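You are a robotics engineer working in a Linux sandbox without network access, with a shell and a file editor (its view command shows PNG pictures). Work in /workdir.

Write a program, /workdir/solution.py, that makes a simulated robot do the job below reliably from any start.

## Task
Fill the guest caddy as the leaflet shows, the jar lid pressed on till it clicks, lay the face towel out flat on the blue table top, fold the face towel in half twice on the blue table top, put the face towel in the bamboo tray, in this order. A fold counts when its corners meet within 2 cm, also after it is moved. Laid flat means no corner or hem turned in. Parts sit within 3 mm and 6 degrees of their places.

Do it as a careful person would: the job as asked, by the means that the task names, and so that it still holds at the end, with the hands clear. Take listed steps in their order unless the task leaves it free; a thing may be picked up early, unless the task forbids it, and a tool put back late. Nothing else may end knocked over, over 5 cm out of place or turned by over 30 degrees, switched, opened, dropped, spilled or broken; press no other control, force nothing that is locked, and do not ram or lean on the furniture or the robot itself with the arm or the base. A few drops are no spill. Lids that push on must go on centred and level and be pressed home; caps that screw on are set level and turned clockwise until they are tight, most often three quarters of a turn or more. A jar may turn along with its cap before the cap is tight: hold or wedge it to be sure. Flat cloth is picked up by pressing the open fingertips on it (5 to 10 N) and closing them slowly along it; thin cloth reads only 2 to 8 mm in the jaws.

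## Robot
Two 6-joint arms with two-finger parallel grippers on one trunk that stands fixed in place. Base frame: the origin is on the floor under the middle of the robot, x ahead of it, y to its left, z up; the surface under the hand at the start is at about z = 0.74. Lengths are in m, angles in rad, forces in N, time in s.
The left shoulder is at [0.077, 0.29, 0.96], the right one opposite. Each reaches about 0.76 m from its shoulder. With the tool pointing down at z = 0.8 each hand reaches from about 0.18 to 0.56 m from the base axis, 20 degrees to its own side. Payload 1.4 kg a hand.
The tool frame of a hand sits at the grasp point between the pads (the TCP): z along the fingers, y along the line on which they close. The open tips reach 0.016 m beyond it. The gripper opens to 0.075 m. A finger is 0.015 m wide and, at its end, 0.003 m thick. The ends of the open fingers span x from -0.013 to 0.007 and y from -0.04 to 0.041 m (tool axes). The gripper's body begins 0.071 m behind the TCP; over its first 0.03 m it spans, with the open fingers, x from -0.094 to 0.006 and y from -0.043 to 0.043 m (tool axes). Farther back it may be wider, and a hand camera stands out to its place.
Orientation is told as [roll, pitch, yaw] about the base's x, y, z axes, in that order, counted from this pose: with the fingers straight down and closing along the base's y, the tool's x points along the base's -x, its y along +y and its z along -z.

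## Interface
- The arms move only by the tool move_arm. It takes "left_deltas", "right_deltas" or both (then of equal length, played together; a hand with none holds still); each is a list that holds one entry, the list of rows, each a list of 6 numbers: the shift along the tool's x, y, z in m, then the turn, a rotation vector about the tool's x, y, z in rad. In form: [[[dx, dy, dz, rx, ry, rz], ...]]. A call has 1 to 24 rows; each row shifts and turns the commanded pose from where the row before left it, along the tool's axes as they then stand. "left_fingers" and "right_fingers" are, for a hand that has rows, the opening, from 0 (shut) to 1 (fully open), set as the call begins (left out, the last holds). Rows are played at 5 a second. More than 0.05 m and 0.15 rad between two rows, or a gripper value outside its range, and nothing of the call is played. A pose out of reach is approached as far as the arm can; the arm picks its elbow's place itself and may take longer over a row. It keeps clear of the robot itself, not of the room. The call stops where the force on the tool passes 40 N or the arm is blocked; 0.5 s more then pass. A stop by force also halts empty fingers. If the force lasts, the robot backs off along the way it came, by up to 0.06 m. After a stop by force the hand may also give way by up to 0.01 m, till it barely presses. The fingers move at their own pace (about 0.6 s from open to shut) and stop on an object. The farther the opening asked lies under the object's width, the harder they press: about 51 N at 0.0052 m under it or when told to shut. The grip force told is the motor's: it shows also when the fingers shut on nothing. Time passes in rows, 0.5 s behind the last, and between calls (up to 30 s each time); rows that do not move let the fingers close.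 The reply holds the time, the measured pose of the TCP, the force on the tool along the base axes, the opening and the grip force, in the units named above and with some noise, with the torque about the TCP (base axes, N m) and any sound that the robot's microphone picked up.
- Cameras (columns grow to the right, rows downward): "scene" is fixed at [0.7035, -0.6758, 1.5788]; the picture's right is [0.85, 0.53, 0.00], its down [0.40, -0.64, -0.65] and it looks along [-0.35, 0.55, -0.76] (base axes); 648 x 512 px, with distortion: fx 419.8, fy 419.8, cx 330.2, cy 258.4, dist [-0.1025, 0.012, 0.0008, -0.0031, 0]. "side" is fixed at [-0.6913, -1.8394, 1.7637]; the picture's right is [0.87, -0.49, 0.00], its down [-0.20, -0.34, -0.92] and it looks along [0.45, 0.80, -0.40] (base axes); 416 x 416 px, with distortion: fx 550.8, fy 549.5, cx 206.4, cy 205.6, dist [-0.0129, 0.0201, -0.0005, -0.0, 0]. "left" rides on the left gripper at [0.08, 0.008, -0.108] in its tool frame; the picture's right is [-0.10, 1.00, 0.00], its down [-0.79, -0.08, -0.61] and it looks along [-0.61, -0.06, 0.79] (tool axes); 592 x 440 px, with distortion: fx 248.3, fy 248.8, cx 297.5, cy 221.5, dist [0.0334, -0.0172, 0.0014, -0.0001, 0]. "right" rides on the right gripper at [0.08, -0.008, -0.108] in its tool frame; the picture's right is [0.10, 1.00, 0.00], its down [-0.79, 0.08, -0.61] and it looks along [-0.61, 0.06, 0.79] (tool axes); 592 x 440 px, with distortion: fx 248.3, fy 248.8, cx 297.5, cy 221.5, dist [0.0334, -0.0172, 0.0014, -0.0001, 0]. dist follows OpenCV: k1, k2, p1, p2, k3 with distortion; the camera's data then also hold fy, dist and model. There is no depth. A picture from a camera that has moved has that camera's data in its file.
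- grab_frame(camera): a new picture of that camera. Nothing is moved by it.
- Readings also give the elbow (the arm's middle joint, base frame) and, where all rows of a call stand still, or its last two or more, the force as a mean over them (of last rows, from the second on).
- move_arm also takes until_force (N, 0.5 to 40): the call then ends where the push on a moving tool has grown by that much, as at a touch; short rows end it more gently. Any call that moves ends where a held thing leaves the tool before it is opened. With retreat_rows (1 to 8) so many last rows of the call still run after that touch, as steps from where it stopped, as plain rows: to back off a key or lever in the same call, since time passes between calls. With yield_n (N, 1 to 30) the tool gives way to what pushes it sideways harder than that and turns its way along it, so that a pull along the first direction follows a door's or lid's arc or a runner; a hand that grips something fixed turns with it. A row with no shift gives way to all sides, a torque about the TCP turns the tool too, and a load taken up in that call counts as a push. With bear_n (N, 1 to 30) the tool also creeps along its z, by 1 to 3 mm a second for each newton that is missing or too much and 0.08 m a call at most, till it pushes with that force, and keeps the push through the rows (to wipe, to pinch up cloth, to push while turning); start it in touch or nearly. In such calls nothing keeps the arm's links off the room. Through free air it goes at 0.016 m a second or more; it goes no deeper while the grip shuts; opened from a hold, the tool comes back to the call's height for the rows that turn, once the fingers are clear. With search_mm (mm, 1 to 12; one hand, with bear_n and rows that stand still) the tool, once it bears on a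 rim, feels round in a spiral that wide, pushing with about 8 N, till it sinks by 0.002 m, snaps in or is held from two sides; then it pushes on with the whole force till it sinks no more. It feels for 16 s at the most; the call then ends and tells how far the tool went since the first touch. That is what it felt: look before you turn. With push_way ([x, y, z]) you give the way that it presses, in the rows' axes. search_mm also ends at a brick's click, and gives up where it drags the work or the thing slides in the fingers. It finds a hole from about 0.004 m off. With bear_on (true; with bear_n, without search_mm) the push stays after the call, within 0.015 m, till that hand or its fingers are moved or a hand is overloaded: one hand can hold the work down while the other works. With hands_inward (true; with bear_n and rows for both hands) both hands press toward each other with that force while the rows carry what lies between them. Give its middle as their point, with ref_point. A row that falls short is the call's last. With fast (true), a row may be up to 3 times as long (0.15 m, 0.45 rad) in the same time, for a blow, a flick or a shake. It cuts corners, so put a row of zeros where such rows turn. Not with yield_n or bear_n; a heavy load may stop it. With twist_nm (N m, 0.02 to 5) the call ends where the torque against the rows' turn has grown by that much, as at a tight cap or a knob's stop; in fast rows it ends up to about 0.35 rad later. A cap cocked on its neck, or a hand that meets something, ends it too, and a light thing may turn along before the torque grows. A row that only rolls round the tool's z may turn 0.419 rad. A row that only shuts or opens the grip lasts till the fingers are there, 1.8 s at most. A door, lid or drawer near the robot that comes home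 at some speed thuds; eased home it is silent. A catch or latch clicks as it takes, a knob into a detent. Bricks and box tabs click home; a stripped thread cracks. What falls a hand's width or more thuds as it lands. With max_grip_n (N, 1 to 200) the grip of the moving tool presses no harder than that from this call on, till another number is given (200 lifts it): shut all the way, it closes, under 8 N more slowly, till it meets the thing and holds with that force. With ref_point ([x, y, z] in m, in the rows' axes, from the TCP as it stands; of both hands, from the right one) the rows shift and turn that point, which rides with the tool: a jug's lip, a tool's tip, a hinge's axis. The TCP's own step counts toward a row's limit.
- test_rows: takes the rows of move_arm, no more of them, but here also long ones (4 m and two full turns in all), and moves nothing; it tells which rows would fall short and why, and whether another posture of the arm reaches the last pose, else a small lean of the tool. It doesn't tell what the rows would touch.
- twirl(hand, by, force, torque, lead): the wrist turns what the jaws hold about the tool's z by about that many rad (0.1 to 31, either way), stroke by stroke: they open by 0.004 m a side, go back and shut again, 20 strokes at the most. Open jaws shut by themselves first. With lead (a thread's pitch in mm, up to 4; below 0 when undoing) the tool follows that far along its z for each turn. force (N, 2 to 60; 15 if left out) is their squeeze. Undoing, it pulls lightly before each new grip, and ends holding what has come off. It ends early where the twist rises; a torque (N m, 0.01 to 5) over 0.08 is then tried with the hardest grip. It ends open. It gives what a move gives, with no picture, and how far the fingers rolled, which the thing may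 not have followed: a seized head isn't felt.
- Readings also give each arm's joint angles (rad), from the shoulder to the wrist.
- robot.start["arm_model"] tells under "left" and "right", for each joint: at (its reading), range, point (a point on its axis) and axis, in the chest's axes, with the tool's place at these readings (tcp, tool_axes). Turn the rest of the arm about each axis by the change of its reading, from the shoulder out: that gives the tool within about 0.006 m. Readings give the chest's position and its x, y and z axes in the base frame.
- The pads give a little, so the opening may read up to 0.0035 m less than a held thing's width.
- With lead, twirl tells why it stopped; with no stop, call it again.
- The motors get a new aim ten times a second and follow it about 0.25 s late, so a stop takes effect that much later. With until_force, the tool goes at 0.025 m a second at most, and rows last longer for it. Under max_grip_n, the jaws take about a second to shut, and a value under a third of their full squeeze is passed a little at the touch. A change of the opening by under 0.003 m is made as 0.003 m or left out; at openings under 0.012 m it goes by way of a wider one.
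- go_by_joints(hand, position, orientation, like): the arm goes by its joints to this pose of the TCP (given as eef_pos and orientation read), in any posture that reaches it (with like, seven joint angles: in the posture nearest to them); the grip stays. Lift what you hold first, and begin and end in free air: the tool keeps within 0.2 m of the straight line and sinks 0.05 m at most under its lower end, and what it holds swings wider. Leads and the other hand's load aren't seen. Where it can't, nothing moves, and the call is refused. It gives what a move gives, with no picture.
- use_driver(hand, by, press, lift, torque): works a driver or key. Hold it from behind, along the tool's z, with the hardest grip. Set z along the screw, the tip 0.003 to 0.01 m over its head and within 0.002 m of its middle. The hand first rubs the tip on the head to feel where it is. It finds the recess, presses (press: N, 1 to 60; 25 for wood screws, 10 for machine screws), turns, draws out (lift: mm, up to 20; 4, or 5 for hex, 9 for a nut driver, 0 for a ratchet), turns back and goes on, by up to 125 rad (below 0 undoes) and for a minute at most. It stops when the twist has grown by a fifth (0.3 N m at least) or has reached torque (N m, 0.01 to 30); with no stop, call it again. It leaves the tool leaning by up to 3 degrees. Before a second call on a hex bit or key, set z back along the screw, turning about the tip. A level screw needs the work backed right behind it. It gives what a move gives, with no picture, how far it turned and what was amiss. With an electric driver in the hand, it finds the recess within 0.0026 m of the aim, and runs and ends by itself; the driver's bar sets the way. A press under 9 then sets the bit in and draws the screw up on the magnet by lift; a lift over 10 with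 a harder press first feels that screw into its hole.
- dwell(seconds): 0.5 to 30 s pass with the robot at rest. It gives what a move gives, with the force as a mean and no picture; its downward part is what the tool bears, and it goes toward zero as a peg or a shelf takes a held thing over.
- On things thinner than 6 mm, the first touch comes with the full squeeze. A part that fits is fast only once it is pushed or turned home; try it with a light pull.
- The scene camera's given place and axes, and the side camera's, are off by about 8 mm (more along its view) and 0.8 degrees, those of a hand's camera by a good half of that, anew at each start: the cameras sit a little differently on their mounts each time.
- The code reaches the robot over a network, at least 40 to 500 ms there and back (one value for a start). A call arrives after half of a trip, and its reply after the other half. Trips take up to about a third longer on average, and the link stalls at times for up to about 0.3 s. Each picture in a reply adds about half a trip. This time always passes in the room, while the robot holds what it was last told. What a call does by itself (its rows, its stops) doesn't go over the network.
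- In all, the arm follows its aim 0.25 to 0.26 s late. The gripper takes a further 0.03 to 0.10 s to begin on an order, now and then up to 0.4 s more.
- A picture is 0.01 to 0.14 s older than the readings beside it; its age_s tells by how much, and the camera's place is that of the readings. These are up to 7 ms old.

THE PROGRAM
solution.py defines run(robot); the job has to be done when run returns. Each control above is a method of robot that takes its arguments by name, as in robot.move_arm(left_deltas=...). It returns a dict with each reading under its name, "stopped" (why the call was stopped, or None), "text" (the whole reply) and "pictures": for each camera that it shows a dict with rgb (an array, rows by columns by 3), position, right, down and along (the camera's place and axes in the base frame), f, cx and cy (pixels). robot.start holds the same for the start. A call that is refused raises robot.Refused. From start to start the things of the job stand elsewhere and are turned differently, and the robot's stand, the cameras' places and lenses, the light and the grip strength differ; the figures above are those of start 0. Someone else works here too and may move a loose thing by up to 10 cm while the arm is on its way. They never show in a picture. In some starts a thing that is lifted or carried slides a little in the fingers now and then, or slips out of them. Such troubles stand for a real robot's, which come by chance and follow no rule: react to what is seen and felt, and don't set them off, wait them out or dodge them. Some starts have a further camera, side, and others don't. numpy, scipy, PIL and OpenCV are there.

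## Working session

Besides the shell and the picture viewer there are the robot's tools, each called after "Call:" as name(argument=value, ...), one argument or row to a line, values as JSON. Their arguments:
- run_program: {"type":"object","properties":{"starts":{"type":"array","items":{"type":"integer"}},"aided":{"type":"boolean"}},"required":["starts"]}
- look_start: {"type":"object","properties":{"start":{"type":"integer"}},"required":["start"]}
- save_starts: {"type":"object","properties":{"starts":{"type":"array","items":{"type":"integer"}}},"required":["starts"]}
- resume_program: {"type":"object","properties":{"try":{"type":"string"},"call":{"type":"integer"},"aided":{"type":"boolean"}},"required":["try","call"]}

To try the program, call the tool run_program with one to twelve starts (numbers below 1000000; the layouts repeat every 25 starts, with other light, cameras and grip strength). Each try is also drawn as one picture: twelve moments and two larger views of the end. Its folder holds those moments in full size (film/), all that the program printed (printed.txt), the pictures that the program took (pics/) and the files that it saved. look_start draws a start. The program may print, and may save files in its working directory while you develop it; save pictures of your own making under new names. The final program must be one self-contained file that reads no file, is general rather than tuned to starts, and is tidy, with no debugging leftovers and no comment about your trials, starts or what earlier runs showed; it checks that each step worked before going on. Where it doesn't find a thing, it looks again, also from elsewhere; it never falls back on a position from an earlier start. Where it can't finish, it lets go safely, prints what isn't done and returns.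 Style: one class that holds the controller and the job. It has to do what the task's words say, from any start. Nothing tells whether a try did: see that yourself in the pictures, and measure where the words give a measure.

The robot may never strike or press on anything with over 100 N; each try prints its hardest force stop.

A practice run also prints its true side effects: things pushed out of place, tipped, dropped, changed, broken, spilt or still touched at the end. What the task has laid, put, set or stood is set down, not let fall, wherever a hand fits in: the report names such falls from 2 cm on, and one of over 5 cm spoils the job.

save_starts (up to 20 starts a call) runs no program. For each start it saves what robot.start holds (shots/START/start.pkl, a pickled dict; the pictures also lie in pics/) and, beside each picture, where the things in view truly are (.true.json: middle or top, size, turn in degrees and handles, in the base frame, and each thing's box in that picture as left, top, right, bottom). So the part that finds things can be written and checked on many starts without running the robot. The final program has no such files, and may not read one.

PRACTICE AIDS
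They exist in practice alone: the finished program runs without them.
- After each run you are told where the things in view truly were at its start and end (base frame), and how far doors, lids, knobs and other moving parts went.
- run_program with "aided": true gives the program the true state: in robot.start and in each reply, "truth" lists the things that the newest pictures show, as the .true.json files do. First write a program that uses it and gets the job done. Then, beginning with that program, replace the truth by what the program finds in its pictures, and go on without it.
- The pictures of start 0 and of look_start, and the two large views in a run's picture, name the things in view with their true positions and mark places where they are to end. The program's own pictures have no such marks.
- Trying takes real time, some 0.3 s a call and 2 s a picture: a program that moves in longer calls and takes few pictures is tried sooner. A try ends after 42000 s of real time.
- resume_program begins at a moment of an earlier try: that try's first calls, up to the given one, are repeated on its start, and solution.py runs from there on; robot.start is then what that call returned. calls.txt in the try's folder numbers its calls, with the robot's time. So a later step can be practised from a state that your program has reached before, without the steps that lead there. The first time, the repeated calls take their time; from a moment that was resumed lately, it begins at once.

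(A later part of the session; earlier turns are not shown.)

```bash
cd /workdir/dev; for s in 3 13; do echo == $s; grep -nE "see_part|TROUBLE|SCENE|STOP|fit_part jar|make_room|set_down" ../runs/051_start$s/log.txt | sed -n '/left the tool/,$p' | head -24 | cut -c1-230; done; cat t_near.py; cat t_plan.py | head -30
```

```text
== 3
69:[106 164] STOP stopped in row 4 (left hand): the held thing left the tool; the commanded pose is now the measured one
71:[106 164] TROUBLE in travel stopped in row 4 (left hand): the held thing left the tool; the commanded pose is now the measured one
72:[107 164] SCENE [('mug', [283.0, 421.0, 782.0], 0), ('jar', [326.0, 122.0, 762.0], 90), ('dish', [429.0, 309.0, 761.0], 0), ('bottle', [242.0, 86.0, 784.0], 0), ('soap', [429.0, 310.0, 775.0], 0), ('lid', [292.0, 515.0, 747.0],
75:[118 182] see_part jar 0.81 z0.761 LYING
77:[120 187] see_part jar 0.80 z0.761 LYING
78:[120 187] fit_part jar [-8.9, 27.5, 24.3] share 0.80 n 59 ['caddy']
88:[132 213] set_down bottle [4.0, 3.3, 0.0]
89:[132 213] make_room jar True
90:[133 213] SCENE [('mug', [283.0, 421.0, 782.0], 0), ('jar', [326.0, 122.0, 762.0], 90), ('dish', [429.0, 309.0, 761.0], 0), ('bottle', [276.0, 249.0, 784.0], 0), ('soap', [429.0, 310.0, 775.0], 0), ('lid', [292.0, 515.0, 747.0]
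91:[135 215] see_part jar 0.76 z0.761 LYING
92:[135 215] fit_part jar [-10.8, 27.5, 24.3] share 0.57 n 43 ['caddy']
101:[149 239] set_down bottle [5.0, 3.5, 0.0]
102:[149 239] make_room jar True
103:[150 239] SCENE [('mug', [283.0, 421.0, 782.0], 0), ('jar', [326.0, 122.0, 762.0], 90), ('dish', [429.0, 309.0, 761.0], 0), ('bottle', [305.0, 339.0, 784.0], 0), ('soap', [429.0, 310.0, 775.0], 0), ('lid', [292.0, 515.0, 747.0
104:[152 242] see_part jar 0.78 z0.761 LYING
105:[152 242] fit_part jar [-10.8, 27.4, 24.3] share 0.54 n 41 ['caddy']
114:[164 266] set_down bottle [2.0, 2.5, 0.0]
115:[164 266] make_room jar True
116:[165 266] SCENE [('mug', [283.0, 421.0, 782.0], 0), ('jar', [326.0, 122.0, 762.0], 90), ('dish', [429.0, 309.0, 761.0], 0), ('bottle', [278.0, 250.0, 784.0], 0), ('soap', [429.0, 310.0, 775.0], 0), ('lid', [292.0, 515.0, 747.0
117:[167 268] see_part jar 0.77 z0.761 LYING
118:[167 268] fit_part jar [-11.3, 27.5, 24.3] share 0.57 n 43 ['caddy']
127:[180 290] set_down bottle [3.0, 3.2, 0.0]
128:[180 290] make_room jar True
129:[181 290] SCENE [('mug', [283.0, 421.0, 782.0], 0), ('jar', [326.0, 122.0, 762.0], 90), ('dish', [429.0, 309.0, 761.0], 0), ('bottle', [307.0, 339.0, 784.0], 0), ('soap', [429.0, 310.0, 775.0], 0), ('lid', [292.0, 515.0, 747.0
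== 13
43:[63 115] STOP stopped in row 12 (left hand): the held thing left the tool; the commanded pose is now the measured one
45:[64 115] TROUBLE in see_held the jar is not where it was in the fingers
46:[65 115] SCENE [('mug', [324.0, 387.0, 782.0], 0), ('jar', [540.0, 274.0, 779.0], 64), ('dish', [529.0, 210.0, 761.0], 0), ('bottle', [351.0, 266.0, 784.0], 0), ('soap', [529.0, 210.0, 775.0], 0), ('lid', [433.0, 373.0, 747.0],
49:[76 138] see_part jar NOT FOUND
50:[84 155] see_part jar NOT FOUND
51:[92 173] see_part jar 0.60 z0.762
54:[94 182] fit_part jar [3.8, -3.5, 15.0] share 0.10 n 8 ['caddy']
55:[94 182] see_part jar 0.62 z0.740
56:[94 182] fit_part jar [108.7, 36.2, -7.0] share 0.47 n 23 ['caddy']
58:[94 182] TROUBLE in approach no room to take the jar
59:[95 182] SCENE [('mug', [324.0, 387.0, 782.0], 0), ('jar', [540.0, 274.0, 779.0], 64), ('dish', [529.0, 210.0, 761.0], 0), ('bottle', [351.0, 266.0, 784.0], 0), ('soap', [529.0, 210.0, 775.0], 0), ('lid', [433.0, 373.0, 747.0],
62:[97 202] see_part lid 0.82 z0.740
70:[107 221] set_down lid [5.5, -3.6, 0.0]
71:[107 221] make_room jar True
72:[108 221] SCENE [('mug', [324.0, 387.0, 782.0], 0), ('jar', [540.0, 274.0, 779.0], 64), ('dish', [529.0, 210.0, 761.0], 0), ('bottle', [351.0, 266.0, 784.0], 0), ('soap', [529.0, 210.0, 775.0], 0), ('lid', [377.0, 154.0, 747.0]
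82:[121 263] set_down bottle [1.5, -2.5, 0.0]
83:[121 263] make_room jar True
84:[122 263] SCENE [('mug', [324.0, 387.0, 782.0], 0), ('jar', [540.0, 274.0, 779.0], 64), ('dish', [529.0, 210.0, 761.0], 0), ('bottle', [321.0, 33.0, 784.0], 0), ('soap', [529.0, 210.0, 775.0], 0), ('lid', [377.0, 154.0, 747.0],
87:[124 282] see_part lid 0.80 z0.740
91:[126 284] TROUBLE in pick the lid is not between the fingers
92:[127 284] SCENE [('mug', [324.0, 387.0, 782.0], 0), ('jar', [540.0, 274.0, 779.0], 64), ('dish', [529.0, 210.0, 761.0], 0), ('bottle', [321.0, 33.0, 784.0], 0), ('soap', [529.0, 210.0, 775.0], 0), ('lid', [377.0, 154.0, 747.0],
95:[130 303] see_part lid 0.80 z0.740
99:[132 306] TROUBLE in pick the lid is not between the fingers
100:[133 306] SCENE [('mug', [324.0, 387.0, 782.0], 0), ('jar', [540.0, 274.0, 779.0], 64), ('dish', [529.0, 210.0, 761.0], 0), ('bottle', [321.0, 33.0, 784.0], 0), ('soap', [529.0, 210.0, 775.0], 0), ('lid', [377.0, 154.0, 747.0]
from lib import *
ims=[]
for a in sys.argv[1:]:
    r,k,n=a.split(':'); r=r.replace('_','_start')
    J,h,rr=restore(r,int(k)); v=J.look(h); th=J.things[n]
    hid=J.covered(v,n); m=colour_mask(v,SHAPES[n].colours); own=own_colours(v,n,th.p,th.axes,hid)
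    canvas=np.zeros_like(hid); draw_bodies(canvas,v,SHAPES[n].bodies,th.p,th.axes); c=canvas>0
    print(a,'table',J.table[h],'red %.2f blue %.2f light %.2f'%tuple(np.median(x[c]) for x in (v.red,v.blue,v.light)),np.round(overlap(v,n,m,hid,th.p,th.axes),2),np.round(overlap(v,n,own,hid,th.p,th.axes),2),J.see_part([v],n,th.p))
    J.things[n]=th; f=fit_closely(v,n,th.p,th.axes,np.diag([0.004,0.004,.1,0.004,0.004,0.0007])**2,hid); print('   fit',f.share,f.count,np.round(f.twist*1000,1))
    ims.append(np.hstack([bgr(v),np.dstack([m*255,m*255,np.maximum(m,hid*.5)*255]).astype(np.uint8)])[:330])
cv2.imwrite('/workdir/view/a.png',np.vstack(ims))
from lib import *
def true_job(s):
    J=GuestCaddyJob(Fake(load(s%25))); T=layout(s)
    if 'guest caddy' not in T and 'bamboo tray' not in T: T=layout(1)
    if 'guest caddy' not in T:
        t=T['bamboo tray']['centre']; T['guest caddy']=dict(centre=[t[0]+.075,t[1]+.66],foot_top_z=[.74],yaw=-90)
    c=T['guest caddy']['centre']; T.setdefault('leaflet',dict(centre=[c[0]+.19,c[1]-.06,.87],yaw=-90))
    for k,t in T.items():
        if NAMES.get(k) in SHAPES: p,a=true_pose(t); J.things[NAMES[k]]=Record(p=p,axes=a)
    t=T['leaflet']; a=yawed(np.radians(t['yaw']+90)); m=np.array(t['centre'])-a[:,0]*.0965
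    J.leaflet=leaflet_solid(np.array([m-.21*a[:,1],m+.21*a[:,1]])[:,:2],np.ones((9,9),np.float32))
    J.table_front=J.things['caddy'].p[0]+.1-.375
    return J,T
if __name__=='__main__':
  for s in [1,2,5,7,8,9,11,12,14,18,19,20,21,22,24]:
    J,T=true_job(s)
    
    t0=time.time(); out=[]
    for n in SEATS:
        if n not in J.things: out.append(n+' ?'); J.things[n]=J.seat(n); continue
        P=J.plan_hold(n,J.seat(n)); p=J.things[n].p
        out.append('%s NONE(%.2f,%.2f)'%(n,*p[:2]) if P is None else '%s %.2f %+.1f %+.1f %2.0f %2.0f'%(n[:2],P.pitch,P.yaw,P.put_yaw,P.take*1000,P.put*1000)); J.things[n]=J.seat(n)
    print(s,J.things['caddy'].p[:2],' | '.join(out),'%.0fs'%(time.time()-t0))
```

```bash
cd /workdir/dev; cat > t_fall.py <<'E'
from lib import *
def desc(t): return 'mid %s tilt %.0f dir %.0f'%(np.round((t.p+t.axes[:,2]*.027)*1000),np.degrees(tilt_of(t.axes)),np.degrees(heading(t.axes[:,2])))
ims=[]
for r,surv,near in (('051_start3',[[110,112,114,116,118]],[120,135]),('051_start13',[range(68,77),range(77,85),range(85,93)],[94])):
    D=run_log(r); S=states(r)
    for ks in surv:
        ks=[k for k in ks if k in S]; views=[]
        for k in ks:
            J=job_at(D,S,k); views.append(J.look('left'))
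        J.things.pop('jar',None); J.had_mishap=True
        t0=time.time(); ok=J.see_part(views,'jar'); print(r,ks,ok,ok and (desc(J.things['jar']),round(J.things['jar'].score,2)),'%.0fs'%(time.time()-t0))
        if ok: th=J.things['jar']
    for k in near:
        J=job_at(D,S,k); v=J.look('left'); J.things['jar']=th; ok=J.see_part([v],'jar',th.p); print(' near',k,ok,desc(J.things['jar']),round(J.things['jar'].score,2)); print('  fit',J.fit_part(v,'jar'),desc(J.things['jar']))
        print('  true',[(t['centre'],t['tilt'],t['yaw']) for t in J.robot.r['truth'] if t['name']=='balm jar'])
        ims.append(overlay(J,v,1,(0,300)))
        for lying in (False,True):
            t0=time.time(); J.pick=lambda n,pl:print('   PLAN',lying,desc(pl),{k:np.round(x,3) for k,x in vars(J.plan_hold(n,pl)).items() if k!='grip'}); J.set_down=lambda *a:None
            print('  ',J.set_aside('jar',.001,lying),'%.0fs'%(time.time()-t0))
cv2.imwrite('/workdir/view/a.png',np.vstack(ims))
E
python t_fall.py
```

```text
051_start3 [112, 114, 116, 118] True ('mid [328. 121. 761.] tilt 90 dir -72', np.float64(0.79)) 1s
 near 120 True mid [327. 123. 761.] tilt 90 dir -72 0.76
  fit True mid [327. 124. 762.] tilt 89 dir -69
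  true [([0.326, 0.122, 0.762], 90, 21.0)]
   False 2s
   PLAN True mid [310. 162. 761.] tilt 90 dir 71 {'yaw': np.float64(-1.208), 'pitch': np.float64(0.0), 'put_yaw': np.float64(1.246), 'put_pitch': np.float64(-0.013), 'value': np.float64(0.008)}
   True 1s
 near 135 True mid [325. 124. 761.] tilt 90 dir -72 0.72
  fit True mid [325. 124. 763.] tilt 88 dir -69
  true [([0.326, 0.122, 0.762], 90, 21.0)]
   False 1s
   PLAN True mid [310. 162. 761.] tilt 90 dir 71 {'yaw': np.float64(-1.208), 'pitch': np.float64(0.3), 'put_yaw': np.float64(1.246), 'put_pitch': np.float64(0.259), 'value': np.float64(-0.003)}
   True 1s
051_start13 [70, 72, 74, 76] True ('mid [543. 274. 783.] tilt 63 dir 1', np.float64(0.83)) 1s
051_start13 [78, 80, 82, 84] True ('mid [539. 274. 783.] tilt 63 dir 0', np.float64(0.79)) 2s
051_start13 [86, 88, 90, 92] True ('mid [542. 275. 783.] tilt 63 dir 0', np.float64(0.76)) 1s
 near 94 True mid [537. 274. 783.] tilt 63 dir 4 0.82
  fit True mid [537. 275. 784.] tilt 63 dir 3
  true [([0.54, 0.274, 0.779], 64, 92.0)]
   False 1s
   PLAN True mid [382. 150. 761.] tilt 90 dir 75 {'yaw': np.float64(0.045), 'pitch': np.float64(0.6), 'put_yaw': np.float64(1.315), 'put_pitch': np.float64(0.12), 'value': np.float64(0.004)}
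   True 1s
```

```bash
cd /workdir/dev; cat > x22.py <<'E'
DROPS = {101: ('jar', .8), 104: ('jar', -.8), 106: ('bottle', .6), 108: ('bottle', -.6), 109: ('mug', .6), 111: ('mug', -.6)}
DROP = []
_insert = GuestCaddyJob.insert
def insert(J, name):
    if DROP and DROP[0][0] == name:
        tilt = DROP.pop()[1]; held = J.held[name]
        for place, way in product(J.free_places(name), (0.5, -0.5, 0.0, 1.0, -1.0)):
            yaw = J.bearing('left', place.p) + way
            goal = Record(p=at(place.p, TABLE + SHAPES[name].size[0] * abs(np.sin(tilt)) + .002), axes=tilted(yaw, tilt))
            held.plan.put_yaw = yaw
            if J.room('left', J.carry_pose(name, goal), .06, .05, J.solids(name)) > .004:
                log('DROP', name, mm(goal.p), yaw, tilt)
                J.travel({'left': raised(J.carry_pose(name, goal), 0.02)}); J.go('left', J.carry_pose(name, goal), step=.008)
                J.grip({'left': .075}); J.release(name); del J.things[name]
                raise Trouble('dropped')
        log('NO DROP')
    return _insert(J, name)
GuestCaddyJob.insert = insert
spy('set_aside', lambda J, r, n, *a, **k: f'{n} {a} {k} {r}')
spy('fit_fallen', lambda J, r, v, n, *a: f'{n} mid {mm(J.things[n].p + J.things[n].axes[:, 2] * SHAPES[n].size[2] / 2)} tilt {np.degrees(tilt_of(J.things[n].axes)):.0f} dir {np.degrees(heading(J.things[n].axes[:, 2])):.0f} true ' + str([(mm(t['centre']), t['tilt'], t['yaw']) for t in [J.robot.thing(TRUE_NAME[n])] if t]))
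def main(robot):
    n = start_number(robot); i = [100, 101, 102, 104, 106, 107, 108, 109, 111, 117, 121, 122].index(n)
    vary('fold_once', opening=(.033, .039)[i % 2], aside=(0.0, .015, .03)[i % 3])
    if n in DROPS: DROP.append(DROPS[n])
    J = GuestCaddyJob(robot); LIMIT[0] = 12
    J.look_around()
    for name in SEATS:
        try: J.seat_part(name)
        except Trouble as e: log('FAILED', name, e)
    try: J.do_towel()
    finally: rel(J, 'END'); log('PARTS', [n + in_seat(J, n)[1:] for n in SEATS])
    J.park(*HANDS)
run = tapped(main)
E
cd ..; dev/build.sh dev/spy.py dev/xw.py dev/x20.py; cd dev; cat smoke.py; python smoke.py 051_start10 60 2>&1 | tail -5; cd ..; dev/build.sh dev/spy.py dev/xw.py dev/x22.py; grep -h cwd runs/049*/log.txt | head -2
```

```text
2545 solution.py
import sys,os,pickle,cv2,numpy as np
D=pickle.load(open('/workdir/runs/%s/log.pkl'%(sys.argv[1] if len(sys.argv)>1 else '015_start1'),'rb'))
os.makedirs('/tmp/smoke_start1',exist_ok=True); os.chdir('/tmp/smoke_start1')
for n,kw,rr in D['calls']:
    for p in (rr.get('pictures') or {}).values(): p['rgb']=cv2.imdecode(p['rgb'],1)
class R:
    Refused=RuntimeError; start=D['start']; i=0; n=0
    def __getattr__(s,name):
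        def call(**kw):
            s.n+=1
            if s.n>int(sys.argv[2] if len(sys.argv)>2 else 45): raise SystemError('smoke done')
            j=next(j for j in range(s.i,len(D['calls'])) if D['calls'][j][0]==name and D['calls'][j][1].get('camera')==kw.get('camera'))
            if kw.get('camera')!='scene': s.i=j+1
            return D['calls'][j][2]
        return call
g={}; exec(compile(open('/workdir/solution.py').read(),'solution.py','exec'),g); g['run'](R())
print(os.popen('cut -c1-170 log.txt | grep -v "^  " | tail -12').read())
[60 106] SCENE [('mug', [479.0, 384.0, 790.0], 0), ('jar', [479.0, 324.0, 775.0], 0), ('dish', [479.0, 259.0, 761.0], 0), ('bottle', [479.0, 197.0, 792.0], 0), ('soap', [
[60 106] Traceback (most recent call last):
SystemError: smoke done


2574 solution.py
```

```bash
cd /workdir; grep -H cwd runs/*/log.txt | tail -4; grep -l start_number dev/x*.py; grep -h VARIANT runs/04[5-8]*/log.txt | head; ls runs | tail -15
```

```text
runs/048_start65/log.txt:[0 0] cwd /workdir/runs/048_start65
runs/048_start76/log.txt:[0 0] cwd /workdir/runs/048_start76
runs/048_start81/log.txt:[0 0] cwd /workdir/runs/048_start81
runs/048_start90/log.txt:[0 0] cwd /workdir/runs/048_start90
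dev/x22.py
dev/x6.py
dev/xw.py
[0 0] VARIANT fold_again {'grip': (0.03, 0.42, 0.42, 0.016), 'inside': 0.018}
[0 0] VARIANT fold_again {'grip': (0.048, 0.25, 0.25, 0.024), 'inside': 0.026}
[0 0] VARIANT fold_again {'grip': (0.036, 0.33, 0.7, 0.024), 'inside': 0.026}
[0 0] VARIANT fold_again {'grip': (0.036, 0.33, 0.7, 0.024), 'inside': 0.026}
[0 0] VARIANT fold_again {'grip': (0.036, 0.33, 0.33, 0.03), 'inside': 0.032}
[0 0] VARIANT fold_again {'grip': (0.03, 0.42, 0.42, 0.016), 'inside': 0.018}
[0 0] VARIANT fold_again {'grip': (0.036, 0.33, 0.33, 0.03), 'inside': 0.032}
[0 0] VARIANT fold_again {'grip': (0.036, 0.33, 0.33, 0.03), 'inside': 0.032}
[0 0] VARIANT fold_again {'grip': (0.03, 0.42, 0.7, 0.024), 'inside': 0.026}
[0 0] VARIANT fold_again {'grip': (0.03, 0.42, 0.42, 0.016), 'inside': 0.018}
050_start42
050_start48
050_start5
051_start10
051_start12
051_start13
051_start14
051_start16
051_start18
051_start19
051_start23
051_start24
051_start3
051_start42
051_start5
```

Call:
run_program(
  starts=[100,101,102,104,106,107,108,109,111,117,121,122],
  aided=true,
)

```text
start 100: the program ran to its end; ended at 715 s after 401 calls; force stops 0; side effects: none; picture: runs/052_start100/film.png
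truly, at the start (base frame, m): tooth mug middle [0.365, 0.333, 0.782], turned 165.0 degrees; balm jar middle [0.416, 0.023, 0.767], turned 94.0 degrees; soap dish middle [0.3, 0.161, 0.753], turned 81.0 degrees; lotion bottle middle [0.306, 0.26, 0.784], turned -132.0 degrees; guest soap middle [0.311, 0.464, 0.751], turned 69.0 degrees; jar lid middle [0.263, 0.393, 0.747], turned -100.0 degrees; face towel middle [0.434, -0.104, 0.761], its own corners [[0.502, -0.007, 0.743], [0.468, -0.151, 0.743], [0.455, -0.204, 0.745], [0.321, -0.012, 0.748]], 33% lying open; blue table top top [0.58, -0.07, 0.74], turned -90.0 degrees; bamboo tray top [0.405, -0.42, 0.745], turned -90.0 degrees; guest caddy middle [0.48, 0.24, 0.751], turned -90.0 degrees; bamboo tray middle [0.405, -0.42, 0.751], turned -90.0 degrees; leaflet middle [0.69, 0.199, 0.873], turned -92.0 degrees
truly, at the end (base frame, m): tooth mug middle [0.48, 0.333, 0.79], turned 117.0 degrees; balm jar middle [0.48, 0.274, 0.775], turned 83.0 degrees; soap dish middle [0.479, 0.209, 0.761], turned 90.0 degrees; lotion bottle middle [0.48, 0.146, 0.792], turned -131.0 degrees; guest soap middle [0.48, 0.21, 0.775], turned 90.0 degrees; jar lid middle [0.48, 0.274, 0.802], turned -154.0 degrees; face towel middle [0.418, -0.423, 0.761], its own corners [[0.335, -0.487, 0.754], [0.329, -0.482, 0.748], [0.507, -0.517, 0.765], [0.34, -0.482, 0.76]], 31% lying open; blue table top top [0.58, -0.07, 0.74], turned -90.0 degrees; bamboo tray top [0.405, -0.42, 0.745], turned -90.0 degrees; bamboo tray middle [0.405, -0.42, 0.751], turned -90.0 degrees; guest caddy middle [0.48, 0.24, 0.751], turned -90.0 degrees
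Towel: stopped in row 24 (right hand): the held thing left the tool; the commanded pose is now the measured one
Towel: missed the towel
Towel: missed the towel
Towel: missed the towel
Towel: the towel is pleated between the fingers
e SystemError('limit')
                     ^^^^^^^^^^^^^^^^^^^^^^^^^^
SystemError: limit

start 101: the program ran to its end; ended at 579 s after 324 calls; force stops 0; side effects: none; picture: runs/052_start101/film.png
truly, at the start (base frame, m): tooth mug middle [0.414, 0.314, 0.782], turned -97.0 degrees; balm jar middle [0.301, 0.327, 0.767], turned -106.0 degrees; soap dish middle [0.385, 0.088, 0.753], turned -152.0 degrees; lotion bottle middle [0.445, 0.168, 0.784], turned -90.0 degrees; guest soap middle [0.39, 0.394, 0.751], turned -112.0 degrees; jar lid middle [0.341, 0.194, 0.747], turned -49.0 degrees; face towel middle [0.511, -0.2, 0.762], its own corners [[0.58, -0.107, 0.743], [0.553, -0.245, 0.743], [0.546, -0.296, 0.744], [0.394, -0.121, 0.749]], 31% lying open; blue table top top [0.63, -0.12, 0.74], turned -90.0 degrees; bamboo tray top [0.455, -0.47, 0.745], turned -90.0 degrees; guest caddy middle [0.53, 0.19, 0.751], turned -90.0 degrees; bamboo tray middle [0.455, -0.47, 0.751], turned -90.0 degrees
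truly, at the end (base frame, m): tooth mug middle [0.53, 0.283, 0.79], turned -136.0 degrees; balm jar middle [0.53, 0.224, 0.775], turned -70.0 degrees; soap dish middle [0.53, 0.159, 0.761], turned -89.0 degrees; lotion bottle middle [0.531, 0.096, 0.792], turned -93.0 degrees; guest soap middle [0.531, 0.159, 0.775], turned -90.0 degrees; jar lid middle [0.53, 0.224, 0.802], turned -50.0 degrees; face towel middle [0.458, -0.475, 0.76], its own corners [[0.379, -0.533, 0.761], [0.387, -0.541, 0.748], [0.391, -0.528, 0.748], [0.391, -0.533, 0.768]], 26% lying open; blue table top top [0.63, -0.12, 0.74], turned -90.0 degrees; bamboo tray top [0.455, -0.47, 0.745], turned -90.0 degrees; bamboo tray middle [0.455, -0.47, 0.751], turned -90.0 degrees; guest caddy middle [0.53, 0.19, 0.751], turned -90.0 degrees
Caddy: dropped

start 102: the program ran to its end; ended at 884 s after 470 calls; force stops 0; side effects: none; picture: runs/052_start102/film.png
truly, at the start (base frame, m): tooth mug middle [0.492, 0.484, 0.782], turned -43.0 degrees; balm jar middle [0.349, 0.382, 0.767], turned -73.0 degrees; soap dish middle [0.384, 0.295, 0.753], turned 149.0 degrees; lotion bottle middle [0.488, 0.018, 0.784], turned -7.0 degrees; guest soap middle [0.346, 0.171, 0.751], turned 63.0 degrees; jar lid middle [0.356, 0.457, 0.747], turned -54.0 degrees; face towel middle [0.47, -0.12, 0.761], its own corners [[0.51, -0.006, 0.743], [0.52, -0.154, 0.743], [0.529, -0.207, 0.745], [0.334, -0.073, 0.748]], 34% lying open; blue table top top [0.63, -0.02, 0.74], turned -90.0 degrees; bamboo tray top [0.455, -0.37, 0.745], turned -90.0 degrees; guest caddy middle [0.53, 0.29, 0.751], turned -90.0 degrees; bamboo tray middle [0.455, -0.37, 0.751], turned -90.0 degrees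; leaflet middle [0.739, 0.288, 0.873], turned -91.0 degrees
truly, at the end (base frame, m): tooth mug middle [0.53, 0.384, 0.79], turned -7.0 degrees; balm jar middle [0.53, 0.324, 0.775], turned -97.0 degrees; soap dish middle [0.529, 0.258, 0.761], turned 90.0 degrees; lotion bottle middle [0.529, 0.196, 0.792], turned 14.0 degrees; guest soap middle [0.531, 0.259, 0.775], turned 90.0 degrees; jar lid middle [0.53, 0.324, 0.802], turned -68.0 degrees; face towel middle [0.445, -0.045, 0.743], its own corners [[0.304, -0.195, 0.746], [0.599, -0.185, 0.747], [0.584, 0.111, 0.743], [0.294, 0.094, 0.743]], 100% lying open; blue table top top [0.63, -0.02, 0.74], turned -90.0 degrees; bamboo tray top [0.455, -0.37, 0.745], turned -90.0 degrees; bamboo tray middle [0.455, -0.37, 0.751], turned -90.0 degrees; guest caddy middle [0.53, 0.29, 0.751], turned -90.0 degrees
Towel: missed the towel
Towel: missed the towel
e SystemError('limit')
                     ^^^^^^^^^^^^^^^^^^^^^^^^^^
SystemError: limit

start 104: the program ran to its end; ended at 53 s after 31 calls; force stops 0; side effects: gs dish is still touched; picture: runs/052_start104/film.png
truly, at the start (base frame, m): tooth mug middle [0.366, 0.548, 0.782], turned -108.0 degrees; balm jar middle [0.291, 0.512, 0.767], turned 6.0 degrees; soap dish middle [0.352, 0.281, 0.753], turned -96.0 degrees; lotion bottle middle [0.353, 0.168, 0.784], turned -121.0 degrees; guest soap middle [0.292, 0.38, 0.751], turned 144.0 degrees; jar lid middle [0.277, 0.073, 0.747], turned -48.0 degrees; face towel middle [0.434, -0.043, 0.761], its own corners [[0.498, 0.061, 0.743], [0.475, -0.089, 0.743], [0.473, -0.144, 0.746], [0.316, 0.031, 0.749]], 33% lying open; blue table top top [0.58, 0.03, 0.74], turned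 -90.0 degrees; bamboo tray top [0.405, -0.32, 0.745], turned -90.0 degrees; bamboo tray middle [0.405, -0.32, 0.751], turned -90.0 degrees; guest caddy middle [0.48, 0.34, 0.751], turned -90.0 degrees
truly, at the end (base frame, m): tooth mug middle [0.366, 0.548, 0.782], turned -108.0 degrees; balm jar middle [0.291, 0.512, 0.767], turned 6.0 degrees; soap dish middle [0.482, 0.31, 0.773], turned -90.0 degrees; lotion bottle middle [0.353, 0.168, 0.784], turned -121.0 degrees; guest soap middle [0.292, 0.38, 0.751], turned 144.0 degrees; jar lid middle [0.277, 0.073, 0.747], turned -48.0 degrees; face towel middle [0.434, -0.043, 0.761], its own corners [[0.498, 0.061, 0.743], [0.475, -0.089, 0.743], [0.473, -0.144, 0.746], [0.316, 0.031, 0.749]], 33% lying open; blue table top top [0.58, 0.03, 0.74], turned -90.0 degrees; bamboo tray top [0.405, -0.32, 0.745], turned -90.0 degrees; guest caddy middle [0.48, 0.34, 0.751], turned -90.0 degrees; leaflet middle [0.664, 0.311, 0.873], turned -88.0 degrees; bamboo tray middle [0.405, -0.32, 0.751], turned -90.0 degrees
~~~~~~~~~~~~~~~~~~~~~~
TypeError: can't multiply sequence by non-int of type 'numpy.bool'

start 106: the program ran to its end; ended at 54 s after 30 calls; force stops 0; side effects: gs dish is still touched; picture: runs/052_start106/film.png
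truly, at the start (base frame, m): tooth mug middle [0.426, 0.553, 0.782], turned 162.0 degrees; balm jar middle [0.328, 0.45, 0.767], turned 18.0 degrees; soap dish middle [0.294, 0.345, 0.753], turned 9.0 degrees; lotion bottle middle [0.255, 0.212, 0.784], turned -48.0 degrees; guest soap middle [0.259, 0.562, 0.751], turned 3.0 degrees; jar lid middle [0.385, 0.342, 0.747], turned -173.0 degrees; face towel middle [0.525, -0.006, 0.761], its own corners [[0.555, 0.11, 0.743], [0.57, -0.038, 0.743], [0.578, -0.097, 0.748], [0.406, 0.057, 0.749]], 33% lying open; bamboo tray top [0.405, -0.32, 0.745], turned -90.0 degrees; guest caddy middle [0.48, 0.34, 0.751], turned -90.0 degrees; leaflet middle [0.671, 0.307, 0.873], turned -93.0 degrees; bamboo tray middle [0.405, -0.32, 0.751], turned -90.0 degrees
truly, at the end (base frame, m): tooth mug middle [0.426, 0.553, 0.782], turned 162.0 degrees; balm jar middle [0.328, 0.45, 0.767], turned 18.0 degrees; soap dish middle [0.482, 0.308, 0.773], turned -90.0 degrees; lotion bottle middle [0.255, 0.212, 0.784], turned -48.0 degrees; guest soap middle [0.259, 0.562, 0.751], turned 3.0 degrees; jar lid middle [0.385, 0.342, 0.747], turned -173.0 degrees; face towel middle [0.525, -0.006, 0.761], its own corners [[0.555, 0.11, 0.743], [0.57, -0.038, 0.743], [0.578, -0.097, 0.748], [0.406, 0.057, 0.749]], 33% lying open; blue table top top [0.58, 0.03, 0.74], turned -90.0 degrees; bamboo tray top [0.405, -0.32, 0.745], turned -90.0 degrees; guest caddy middle [0.48, 0.34, 0.751], turned -90.0 degrees; leaflet middle [0.671, 0.307, 0.873], turned -93.0 degrees; bamboo tray middle [0.405, -0.32, 0.751], turned -90.0 degrees
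~~~~~~~~~~~~~~~~~~~~~~
TypeError: can't multiply sequence by non-int of type 'numpy.bool'

start 107: the program ran to its end; ended at 521 s after 285 calls; force stops 0; side effects: none; picture: runs/052_start107/film.png
truly, at the start (base frame, m): tooth mug middle [0.402, 0.377, 0.782], turned 29.0 degrees; balm jar middle [0.385, 0.21, 0.767], turned -111.0 degrees; soap dish middle [0.301, 0.107, 0.753], turned -19.0 degrees; lotion bottle middle [0.39, 0.053, 0.784], turned 155.0 degrees; guest soap middle [0.266, 0.241, 0.751], turned -28.0 degrees; jar lid middle [0.286, 0.332, 0.747], turned 150.0 degrees; face towel middle [0.444, -0.266, 0.759], its own corners [[0.523, -0.179, 0.743], [0.472, -0.318, 0.743], [0.454, -0.372, 0.747], [0.342, -0.162, 0.749]], 35% lying open; blue table top top [0.58, -0.17, 0.74], turned -90.0 degrees; bamboo tray top [0.405, -0.52, 0.745], turned -90.0 degrees; bamboo tray middle [0.405, -0.52, 0.751], turned -90.0 degrees; guest caddy middle [0.48, 0.14, 0.751], turned -90.0 degrees
truly, at the end (base frame, m): tooth mug middle [0.479, 0.234, 0.79], turned -15.0 degrees; balm jar middle [0.479, 0.174, 0.775], turned -135.0 degrees; soap dish middle [0.48, 0.11, 0.761], turned 90.0 degrees; lotion bottle middle [0.48, 0.047, 0.792], turned 150.0 degrees; guest soap middle [0.481, 0.111, 0.775], turned -90.0 degrees; jar lid middle [0.479, 0.174, 0.802], turned -177.0 degrees; face towel middle [0.422, -0.204, 0.743], its own corners [[0.581, -0.07, 0.743], [0.55, -0.366, 0.743], [0.258, -0.327, 0.743], [0.292, -0.048, 0.743]], 100% lying open; blue table top top [0.58, -0.17, 0.74], turned -90.0 degrees; bamboo tray top [0.405, -0.52, 0.745], turned -90.0 degrees; bamboo tray middle [0.405, -0.52, 0.751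], turned -90.0 degrees; guest caddy middle [0.48, 0.14, 0.751], turned -90.0 degrees
Towel: no way to take the towel's sides
Towel: no way to take the towel's sides
Towel: no way to take the towel's sides
Towel: no way to take the towel's sides
Towel: no way to take the towel's sides
Towel: no way to take the towel's sides
Towel: no way to take the towel's sides
Towel: no way to take the towel's sides
Towel: no way to take the towel's sides
Towel: no way to take the towel's sides
Towel: no way to take the towel's sides
e SystemError('limit')
                     ^^^^^^^^^^^^^^^^^^^^^^^^^^
SystemError: limit

start 108: the program ran to its end; ended at 670 s after 336 calls; force stops 0; side effects: none; picture: runs/052_start108/film.png
truly, at the start (base frame, m): tooth mug middle [0.374, 0.372, 0.782], turned 176.0 degrees; balm jar middle [0.366, 0.142, 0.767], turned -85.0 degrees; soap dish middle [0.414, -0.032, 0.753], turned -45.0 degrees; lotion bottle middle [0.256, 0.377, 0.784], turned -104.0 degrees; guest soap middle [0.322, 0.253, 0.751], turned 109.0 degrees; jar lid middle [0.318, 0.026, 0.747], turned -27.0 degrees; face towel middle [0.443, -0.217, 0.761], its own corners [[0.526, -0.143, 0.743], [0.471, -0.272, 0.743], [0.449, -0.324, 0.746], [0.35, -0.108, 0.748]], 33% lying open; blue table top top [0.58, -0.12, 0.74], turned -90.0 degrees; bamboo tray top [0.405, -0.47, 0.745], turned -90.0 degrees; guest caddy middle [0.48, 0.19, 0.751], turned -90.0 degrees; bamboo tray middle [0.405, -0.47, 0.751], turned -90.0 degrees
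truly, at the end (base frame, m): tooth mug middle [0.479, 0.283, 0.79], turned 138.0 degrees; balm jar middle [0.479, 0.224, 0.775], turned -90.0 degrees; soap dish middle [0.479, 0.159, 0.761], turned -90.0 degrees; lotion bottle middle [0.48, 0.095, 0.792], turned -110.0 degrees; guest soap middle [0.479, 0.157, 0.775], turned 91.0 degrees; jar lid middle [0.479, 0.224, 0.802], turned -13.0 degrees; face towel middle [0.436, -0.145, 0.743], its own corners [[0.583, 0.006, 0.743], [0.58, -0.291, 0.743], [0.295, -0.288, 0.755], [0.29, 0.0, 0.744]], 99% lying open; blue table top top [0.58, -0.12, 0.74], turned -90.0 degrees; bamboo tray top [0.405, -0.47, 0.745], turned -90.0 degrees; bamboo tray middle [0.405, -0.47, 0.751], turned -90.0 degrees; guest caddy middle [0.48, 0.19, 0.751], turned -90.0 degrees
Caddy: dropped
Towel: no way to take the towel's sides
Towel: no way to take the towel's sides
Towel: no way to take the towel's sides
Towel: no way to take the towel's sides
Towel: no way to take the towel's sides
Towel: no way to take the towel's sides
Towel: no way to take the towel's sides
Towel: no way to take the towel's sides
Towel: no way to take the towel's sides
Towel: no way to take the towel's sides
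e SystemError('limit')
                     ^^^^^^^^^^^^^^^^^^^^^^^^^^
SystemError: limit

start 109: the program ran to its end; ended at 46 s after 29 calls; force stops 0; side effects: gs dish is still touched; picture: runs/052_start109/film.png
truly, at the start (base frame, m): tooth mug middle [0.336, 0.505, 0.782], turned 138.0 degrees; balm jar middle [0.28, 0.387, 0.767], turned -77.0 degrees; soap dish middle [0.347, 0.092, 0.753], turned -51.0 degrees; lotion bottle middle [0.371, 0.318, 0.784], turned 155.0 degrees; guest soap middle [0.344, 0.243, 0.751], turned 46.0 degrees; jar lid middle [0.382, 0.41, 0.747], turned -50.0 degrees; face towel middle [0.541, -0.078, 0.763], its own corners [[0.6, 0.021, 0.743], [0.583, -0.121, 0.743], [0.581, -0.174, 0.744], [0.414, -0.01, 0.749]], 33% lying open; blue table top top [0.58, -0.02, 0.74], turned -90.0 degrees; bamboo tray top [0.405, -0.37, 0.745], turned -90.0 degrees; guest caddy middle [0.48, 0.29, 0.751], turned -90.0 degrees; bamboo tray middle [0.405, -0.37, 0.751], turned -90.0 degrees
truly, at the end (base frame, m): tooth mug middle [0.336, 0.505, 0.782], turned 138.0 degrees; balm jar middle [0.28, 0.387, 0.767], turned -77.0 degrees; soap dish middle [0.482, 0.259, 0.771], turned -90.0 degrees; lotion bottle middle [0.371, 0.318, 0.784], turned 155.0 degrees; guest soap middle [0.344, 0.243, 0.751], turned 46.0 degrees; jar lid middle [0.382, 0.41, 0.747], turned -50.0 degrees; face towel middle [0.541, -0.078, 0.763], its own corners [[0.6, 0.021, 0.743], [0.583, -0.121, 0.743], [0.581, -0.174, 0.744], [0.414, -0.01, 0.749]], 33% lying open; blue table top top [0.58, -0.02, 0.74], turned -90.0 degrees; bamboo tray top [0.405, -0.37, 0.745], turned -90.0 degrees; guest caddy middle [0.48, 0.29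, 0.751], turned -90.0 degrees; bamboo tray middle [0.405, -0.37, 0.751], turned -90.0 degrees; leaflet middle [0.774, 0.22, 0.873], turned -85.0 degrees
~~~~~~~~~~~~~~~~~~~~~~
TypeError: can't multiply sequence by non-int of type 'numpy.bool'

start 111: the program ran to its end; ended at 854 s after 430 calls; force stops 0; side effects: none; picture: runs/052_start111/film.png
truly, at the start (base frame, m): tooth mug middle [0.328, 0.249, 0.782], turned 179.0 degrees; balm jar middle [0.434, 0.377, 0.767], turned 23.0 degrees; soap dish middle [0.426, 0.045, 0.753], turned -140.0 degrees; lotion bottle middle [0.387, 0.161, 0.784], turned -80.0 degrees; guest soap middle [0.519, 0.466, 0.751], turned 25.0 degrees; jar lid middle [0.335, 0.092, 0.747], turned -141.0 degrees; face towel middle [0.531, -0.16, 0.759], its own corners [[0.546, -0.04, 0.743], [0.585, -0.186, 0.743], [0.602, -0.238, 0.749], [0.387, -0.136, 0.748]], 36% lying open; blue table top top [0.63, -0.07, 0.74], turned -90.0 degrees; bamboo tray top [0.455, -0.42, 0.745], turned -90.0 degrees; guest caddy middle [0.53, 0.24, 0.751], turned -90.0 degrees; bamboo tray middle [0.455, -0.42, 0.751], turned -90.0 degrees
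truly, at the end (base frame, m): tooth mug middle [0.53, 0.334, 0.79], turned 72.0 degrees; balm jar middle [0.53, 0.274, 0.775], turned 20.0 degrees; soap dish middle [0.53, 0.21, 0.761], turned -90.0 degrees; lotion bottle middle [0.53, 0.147, 0.792], turned -75.0 degrees; guest soap middle [0.529, 0.21, 0.775], turned 91.0 degrees; jar lid middle [0.53, 0.274, 0.802], turned -116.0 degrees; face towel middle [0.444, -0.081, 0.743], its own corners [[0.578, 0.078, 0.743], [0.597, -0.22, 0.743], [0.303, -0.236, 0.743], [0.289, 0.05, 0.748]], 100% lying open; blue table top top [0.63, -0.07, 0.74], turned -90.0 degrees; bamboo tray top [0.455, -0.42, 0.745], turned -90.0 degrees; bamboo tray middle [0.455, -0.42, 0.751], turned -90.0 degrees; guest caddy middle [0.53, 0.24, 0.751], turned -90.0 degrees
Caddy: dropped
Towel: the towel is not where it was seen
Towel: missed the towel
Towel: missed the towel
Towel: missed the towel
e SystemError('limit')
                     ^^^^^^^^^^^^^^^^^^^^^^^^^^
SystemError: limit

start 117: the program ran to its end; ended at 158 s after 100 calls; force stops 0; side effects: gs dish is still touched; picture: runs/052_start117/film.png
truly, at the start (base frame, m): tooth mug middle [0.318, 0.429, 0.782], turned 77.0 degrees; balm jar middle [0.219, 0.012, 0.767], turned 111.0 degrees; soap dish middle [0.4, 0.019, 0.753], turned 29.0 degrees; lotion bottle middle [0.276, 0.306, 0.784], turned 39.0 degrees; guest soap middle [0.273, 0.158, 0.751], turned -150.0 degrees; jar lid middle [0.206, 0.251, 0.747], turned 155.0 degrees; face towel middle [0.491, -0.131, 0.761], its own corners [[0.516, -0.013, 0.743], [0.539, -0.163, 0.743], [0.546, -0.219, 0.748], [0.359, -0.08, 0.748]], 33% lying open; blue table top top [0.53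, -0.07, 0.74], turned -90.0 degrees; bamboo tray top [0.355, -0.42, 0.745], turned -90.0 degrees; guest caddy middle [0.43, 0.24, 0.751], turned -90.0 degrees; bamboo tray middle [0.355, -0.42, 0.751], turned -90.0 degrees; leaflet middle [0.617, 0.293, 0.873], turned -96.0 degrees
truly, at the end (base frame, m): tooth mug middle [0.318, 0.429, 0.782], turned 77.0 degrees; balm jar middle [0.219, 0.012, 0.767], turned 111.0 degrees; soap dish middle [0.43, 0.208, 0.77], turned 89.0 degrees; lotion bottle middle [0.276, 0.306, 0.784], turned 39.0 degrees; guest soap middle [0.273, 0.158, 0.751], turned -150.0 degrees; jar lid middle [0.206, 0.251, 0.747], turned 155.0 degrees; face towel middle [0.491, -0.131, 0.761], its own corners [[0.516, -0.013, 0.743], [0.539, -0.163, 0.743], [0.546, -0.219, 0.748], [0.359, -0.08, 0.748]], 33% lying open; blue table top top [0.53, -0.07, 0.74], turned -90.0 degrees; bamboo tray top [0.355, -0.42, 0.745], turned -90.0 degrees; guest caddy middle [0.43, 0.24, 0.751], turned -90.0 degrees; leaflet middle [0.617, 0.293, 0.873], turned -96.0 degrees; bamboo tray middle [0.355, -0.42, 0.751], turned -90.0 degrees
Caddy: the dish is not where it was in the fingers
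Caddy: the dish is not between the fingers
Caddy: the dish is not between the fingers
Caddy: missed the dish
Caddy: the dish is not between the fingers
~~~~~~~~~~~~~~~~~~~~~~
TypeError: can't multiply sequence by non-int of type 'numpy.bool'

start 121: the program ran to its end; ended at 186 s after 102 calls; force stops 0; side effects: gs lotion is still touched; picture: runs/052_start121/film.png
truly, at the start (base frame, m): tooth mug middle [0.511, 0.531, 0.782], turned 90.0 degrees; balm jar middle [0.339, 0.154, 0.767], turned 143.0 degrees; soap dish middle [0.304, 0.44, 0.753], turned -97.0 degrees; lotion bottle middle [0.411, 0.191, 0.784], turned 170.0 degrees; guest soap middle [0.421, 0.357, 0.751], turned 25.0 degrees; jar lid middle [0.389, 0.559, 0.747], turned 137.0 degrees; face towel middle [0.568, -0.045, 0.761], its own corners [[0.639, 0.045, 0.743], [0.598, -0.09, 0.742], [0.585, -0.15, 0.747], [0.461, 0.056, 0.749]], 34% lying open; blue table top top [0.63, 0.03, 0.74], turned -90.0 degrees; bamboo tray top [0.455, -0.32, 0.745], turned -90.0 degrees; guest caddy middle [0.53, 0.34, 0.751], turned -90.0 degrees; bamboo tray middle [0.455, -0.32, 0.751], turned -90.0 degrees
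truly, at the end (base frame, m): tooth mug middle [0.511, 0.531, 0.782], turned 90.0 degrees; balm jar middle [0.53, 0.374, 0.775], turned 112.0 degrees; soap dish middle [0.531, 0.309, 0.761], turned -90.0 degrees; lotion bottle middle [0.533, 0.246, 0.806], turned 169.0 degrees; guest soap middle [0.53, 0.308, 0.775], turned 90.0 degrees; jar lid middle [0.53, 0.374, 0.802], turned 132.0 degrees; face towel middle [0.568, -0.045, 0.761], its own corners [[0.639, 0.045, 0.743], [0.598, -0.09, 0.742], [0.585, -0.15, 0.747], [0.461, 0.056, 0.749]], 34% lying open; blue table top top [0.63, 0.03, 0.74], turned -90.0 degrees; bamboo tray top [0.455, -0.32, 0.745], turned -90.0 degrees; guest caddy middle [0.53, 0.34, 0.751], turned -90.0 degrees; leaflet middle [0.798, 0.221, 0.873], turned -110.0 degrees; bamboo tray middle [0.455, -0.32, 0.751], turned -90.0 degrees
~~~~~~~~~~~~~~~~~~~~~~
TypeError: can't multiply sequence by non-int of type 'numpy.bool'

start 122: the program ran to its end; ended at 577 s after 308 calls; force stops 0; side effects: none; picture: runs/052_start122/film.png
truly, at the start (base frame, m): tooth mug middle [0.509, 0.397, 0.782], turned -149.0 degrees; balm jar middle [0.465, 0.228, 0.767], turned -82.0 degrees; soap dish middle [0.382, 0.166, 0.753], turned -118.0 degrees; lotion bottle middle [0.409, -0.054, 0.784], turned -62.0 degrees; guest soap middle [0.451, 0.303, 0.751], turned -56.0 degrees; jar lid middle [0.359, 0.295, 0.747], turned 161.0 degrees; face towel middle [0.512, -0.163, 0.761], its own corners [[0.564, -0.047, 0.743], [0.557, -0.204, 0.743], [0.56, -0.257, 0.744], [0.383, -0.108, 0.749]], 33% lying open; blue table top top [0.68, -0.12, 0.74], turned -90.0 degrees; bamboo tray top [0.505, -0.47, 0.745], turned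 -90.0 degrees; bamboo tray middle [0.505, -0.47, 0.751], turned -90.0 degrees
truly, at the end (base frame, m): tooth mug middle [0.579, 0.284, 0.79], turned 175.0 degrees; balm jar middle [0.58, 0.225, 0.775], turned -80.0 degrees; soap dish middle [0.579, 0.16, 0.761], turned -90.0 degrees; lotion bottle middle [0.58, 0.096, 0.792], turned -49.0 degrees; guest soap middle [0.579, 0.158, 0.775], turned -90.0 degrees; jar lid middle [0.58, 0.225, 0.802], turned 154.0 degrees; face towel middle [0.509, -0.465, 0.758], its own corners [[0.429, -0.518, 0.758], [0.439, -0.534, 0.753], [0.442, -0.526, 0.748], [0.447, -0.534, 0.763]], 27% lying open; blue table top top [0.68, -0.12, 0.74], turned -90.0 degrees; bamboo tray top [0.505, -0.47, 0.745], turned -90.0 degrees; bamboo tray middle [0.505, -0.47, 0.751], turned -90.0 degrees; guest caddy middle [0.58, 0.19, 0.751], turned -90.0 degrees
Towel: the towel is pleated between the fingers
```

```bash
cd /workdir/dev; python - <<'E'
from ed import edit
edit('src/65_parts.py',('''        for force in (12.0, 18.0, 24.0, 30.0) * (sunk and name == "lid"):
            if "snap" not in "".join(self.heard):
''','''        for force in (12.0, 18.0, 24.0, 30.0):
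            if name == "lid" and sunk and "snap" not in "".join(self.heard):
'''))
E
grep -n "\] \* \|) \* (\|) \* self\|\] \* bool" ../src/*.py | grep -v "np\.\(cos\|sin\)" | cut -c1-170 | head -40; ./seq.sh 052
```

```text
../src/10_geom.py:106:        turn = turn @ rot(arm.axes[i] * (q[i] - arm.zero[i]))
../src/10_geom.py:127:        slope = weight[:, None] * jacobian(tcp, points, lines)
../src/30_vision.py:88:                redder -= np.minimum(redder, 0.0) * (view.rgb[..., 0] > 248)
../src/30_vision.py:89:                bluer -= np.clip(bluer, 0.0, 0.22) * (view.rgb[..., 1] > 250)
../src/30_vision.py:228:    line = pixels[:, None] + steps[:, None] * normals[:, None]
../src/30_vision.py:242:    found = pixels + offsets[:, None] * normals
../src/30_vision.py:309:               for line in (FINGER_LINE, FINGER_LINE[::-1] * [1, -1, 1])]
../src/35_cloth.py:51:    return middle + np.percentile((best - middle) @ way, [2, 98])[:, None] * way
../src/37_body.py:50:    return Record(middle=p + axes[:, 2] * size[2] / 2, axes=axes, corner=corner,
../src/37_body.py:103:        ends[i] += more[np.argmax(bare) if bare.any() else -1] * outward
../src/50_core.py:42:            self.reset(SHIFT[hand], [0.003] * 3)
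../src/50_core.py:52:            self.reset(MOUNT[hand], [0.008] * 3 + [0.005] * 3)
../src/50_core.py:161:        before = slope @ self.spread @ slope.T + np.diag([0.004] * 3 + [0.0005] * 3) ** 2
../src/50_core.py:210:        before = slope @ self.spread @ slope.T + np.diag([0.001] * 3 + [0.0002] * 3) ** 2
../src/55_move.py:87:            aims[hand] += aims[hand][-1:] * rest
../src/55_move.py:130:        return self.play({hand: [self.aims[hand]] * rows for hand in openings}, openings, **options)
../src/57_plan.py:6:                if name not in but and name not in self.held] + [self.leaflet] * bool(self.leaflet)
../src/57_plan.py:48:        solids += [self.heap] * bool(self.heap) + [TOP] * bool(self.held)
../src/57_plan.py:128:        return np.array([0.29, SIDE[hand] * 0.42, 0.99]), tool_axes(SIDE[hand] * 0.3, 0.05)
../src/57_plan.py:136:                self.move({hand: [self.lifted(hand, (p + [0.0, SIDE[hand] * 0.03, 0.02], axes), 0.0)]
../src/60_find.py:8:            self.travel({hand: self.lifted(hand, (at([x + 0.4 * shift, y - SIDE[hand] * shift], 0.99),
../src/60_find.py:36:        return TABLE + 2 * caddy.half[2] * (gaps(at(xy, TABLE + 0.01)[None], [caddy])[0] < 0)
../src/60_find.py:111:        spread = np.diag([0.1] * 3 + [0.004] * 3) ** 2
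../src/65_parts.py:43:                top = thing.p + SHAPES[name].size[2] * thing.axes[:, 2]
../src/65_parts.py:53:        swing = lies(thing) * (tilt_of(thing.axes) - tilt_of(goal.axes))
../src/65_parts.py:72:        caddy, solids = self.things["caddy"], self.solids(*[name] * lies(self.things[name]))
../src/65_parts.py:296:            for place in self.free_places(name) * self.has(name):
../src/70_towel.py:223:                         heading(corner.inward) + SIDE[hand] * twist, but=but)
../src/70_towel.py:227:        yaw = heading(corner.inward) + SIDE[hand] * twist
../src/70_towel.py:360:            inward = -SIDE[hand] * turned_left(away)
../src/70_towel.py:373:            return {hand: [at(crease + (SIDE[hand] * span / 2 + share * aside) * left + far * ahead,
../src/70_towel.py:377:            return {hand: np.array([heading(ahead) - SIDE[hand] * np.pi / 2, spot.attitude[1],
../src/70_towel.py:378:                                    SIDE[hand] * roll]) for hand, spot in spots.items()}
../src/70_towel.py:386:        self.let_slip({hand: -0.025 * ahead + SIDE[hand] * 0.012 * left for hand in HANDS})
100: ! lay@154(0.98) down@157(0.99) lay@181(0.99) ! f1@200(286,271,271,286) down@203(0.98) lay@225(0.99) ! f1@247(287,284,284,287) down@250(0.98) lay@272(1.0) ! f1@289(279,276,276,279) down@292(0.98) ! f1@310(255,227,227,255) down@313(0.86) lay@336(1.0) f1@360(7,3,3,7) f2@380(w17) tray@400(w181) END(w181) 
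101: lay@195(0.96) lay@221(0.86) lay@249(1.0) f1@278(12,14,14,12) f2@298(w20) tray@319(w14) END(w14) 
102: down@156(0.38) tug@157(0.38) lay@183(0.84) lay@209(0.83) lay@234(0.82) down@261(0.79) tug@262(0.79) lay@312(0.81) lay@343(0.75) lay@371(0.99) ! f1@393(283,283,290,288) down@396(0.98) lay@418(1.0) ! f1@442(274,274,292,289) down@445(0.98) lay@469(1.0) END(w415) 
104: 
106: 
107: lay@161(1.0) ! f1@172(290,295,281,281) down@175(1.0) ! f1@182(290,295,281,281) down@185(1.0) ! f1@193(290,295,281,281) down@196(1.0) ! f1@204(290,295,281,281) down@207(1.0) ! f1@215(290,295,281,281) down@218(1.0) ! f1@226(290,295,281,281) down@229(1.0) ! f1@237(290,295,281,281) down@240(1.0) ! f1@248(290,295,281,281) down@251(1.0) ! f1@259(290,295,281,281) down@262(1.0) ! f1@270(290,295,281,281) down@273(1.0) ! f1@281(290,295,281,281) down@284(1.0) END(w413) 
108: lay@196(0.99) lay@222(0.99) ! f1@234(293,285,285,288) down@237(0.99) ! f1@244(293,285,285,288) down@247(0.99) ! f1@255(293,285,285,288) down@258(0.99) ! f1@266(293,285,285,288) down@269(0.99) ! f1@277(293,285,285,288) down@280(0.99) ! f1@288(293,285,285,288) down@291(0.99) ! f1@299(293,285,285,288) down@302(0.99) ! f1@310(293,285,285,288) down@313(0.99) ! f1@321(293,285,285,288) down@324(0.99) ! f1@332(293,285,285,288) down@335(0.99) END(w412) 
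109: 
111: down@173(0.42) tug@174(0.42) ! tug@184(0.42) down@187(0.42) down@207(0.42) tug@208(0.42) lay@229(0.61) lay@256(0.66) lay@283(1.0) ! f1@306(247,279,279,247) down@309(0.94) lay@332(1.0) ! f1@356(248,278,278,248) down@359(0.94) lay@382(1.0) ! f1@403(251,277,277,251) down@406(0.94) lay@429(1.0) END(w417) 
117: 
121: 
122: down@161(0.51) tug@162(0.51) lay@184(0.98) ! f1@207(252,254,254,252) down@210(0.9) lay@233(0.99) f1@260(11,9,9,11) f2@278(w26) tray@300(w24) END(w24) 
```

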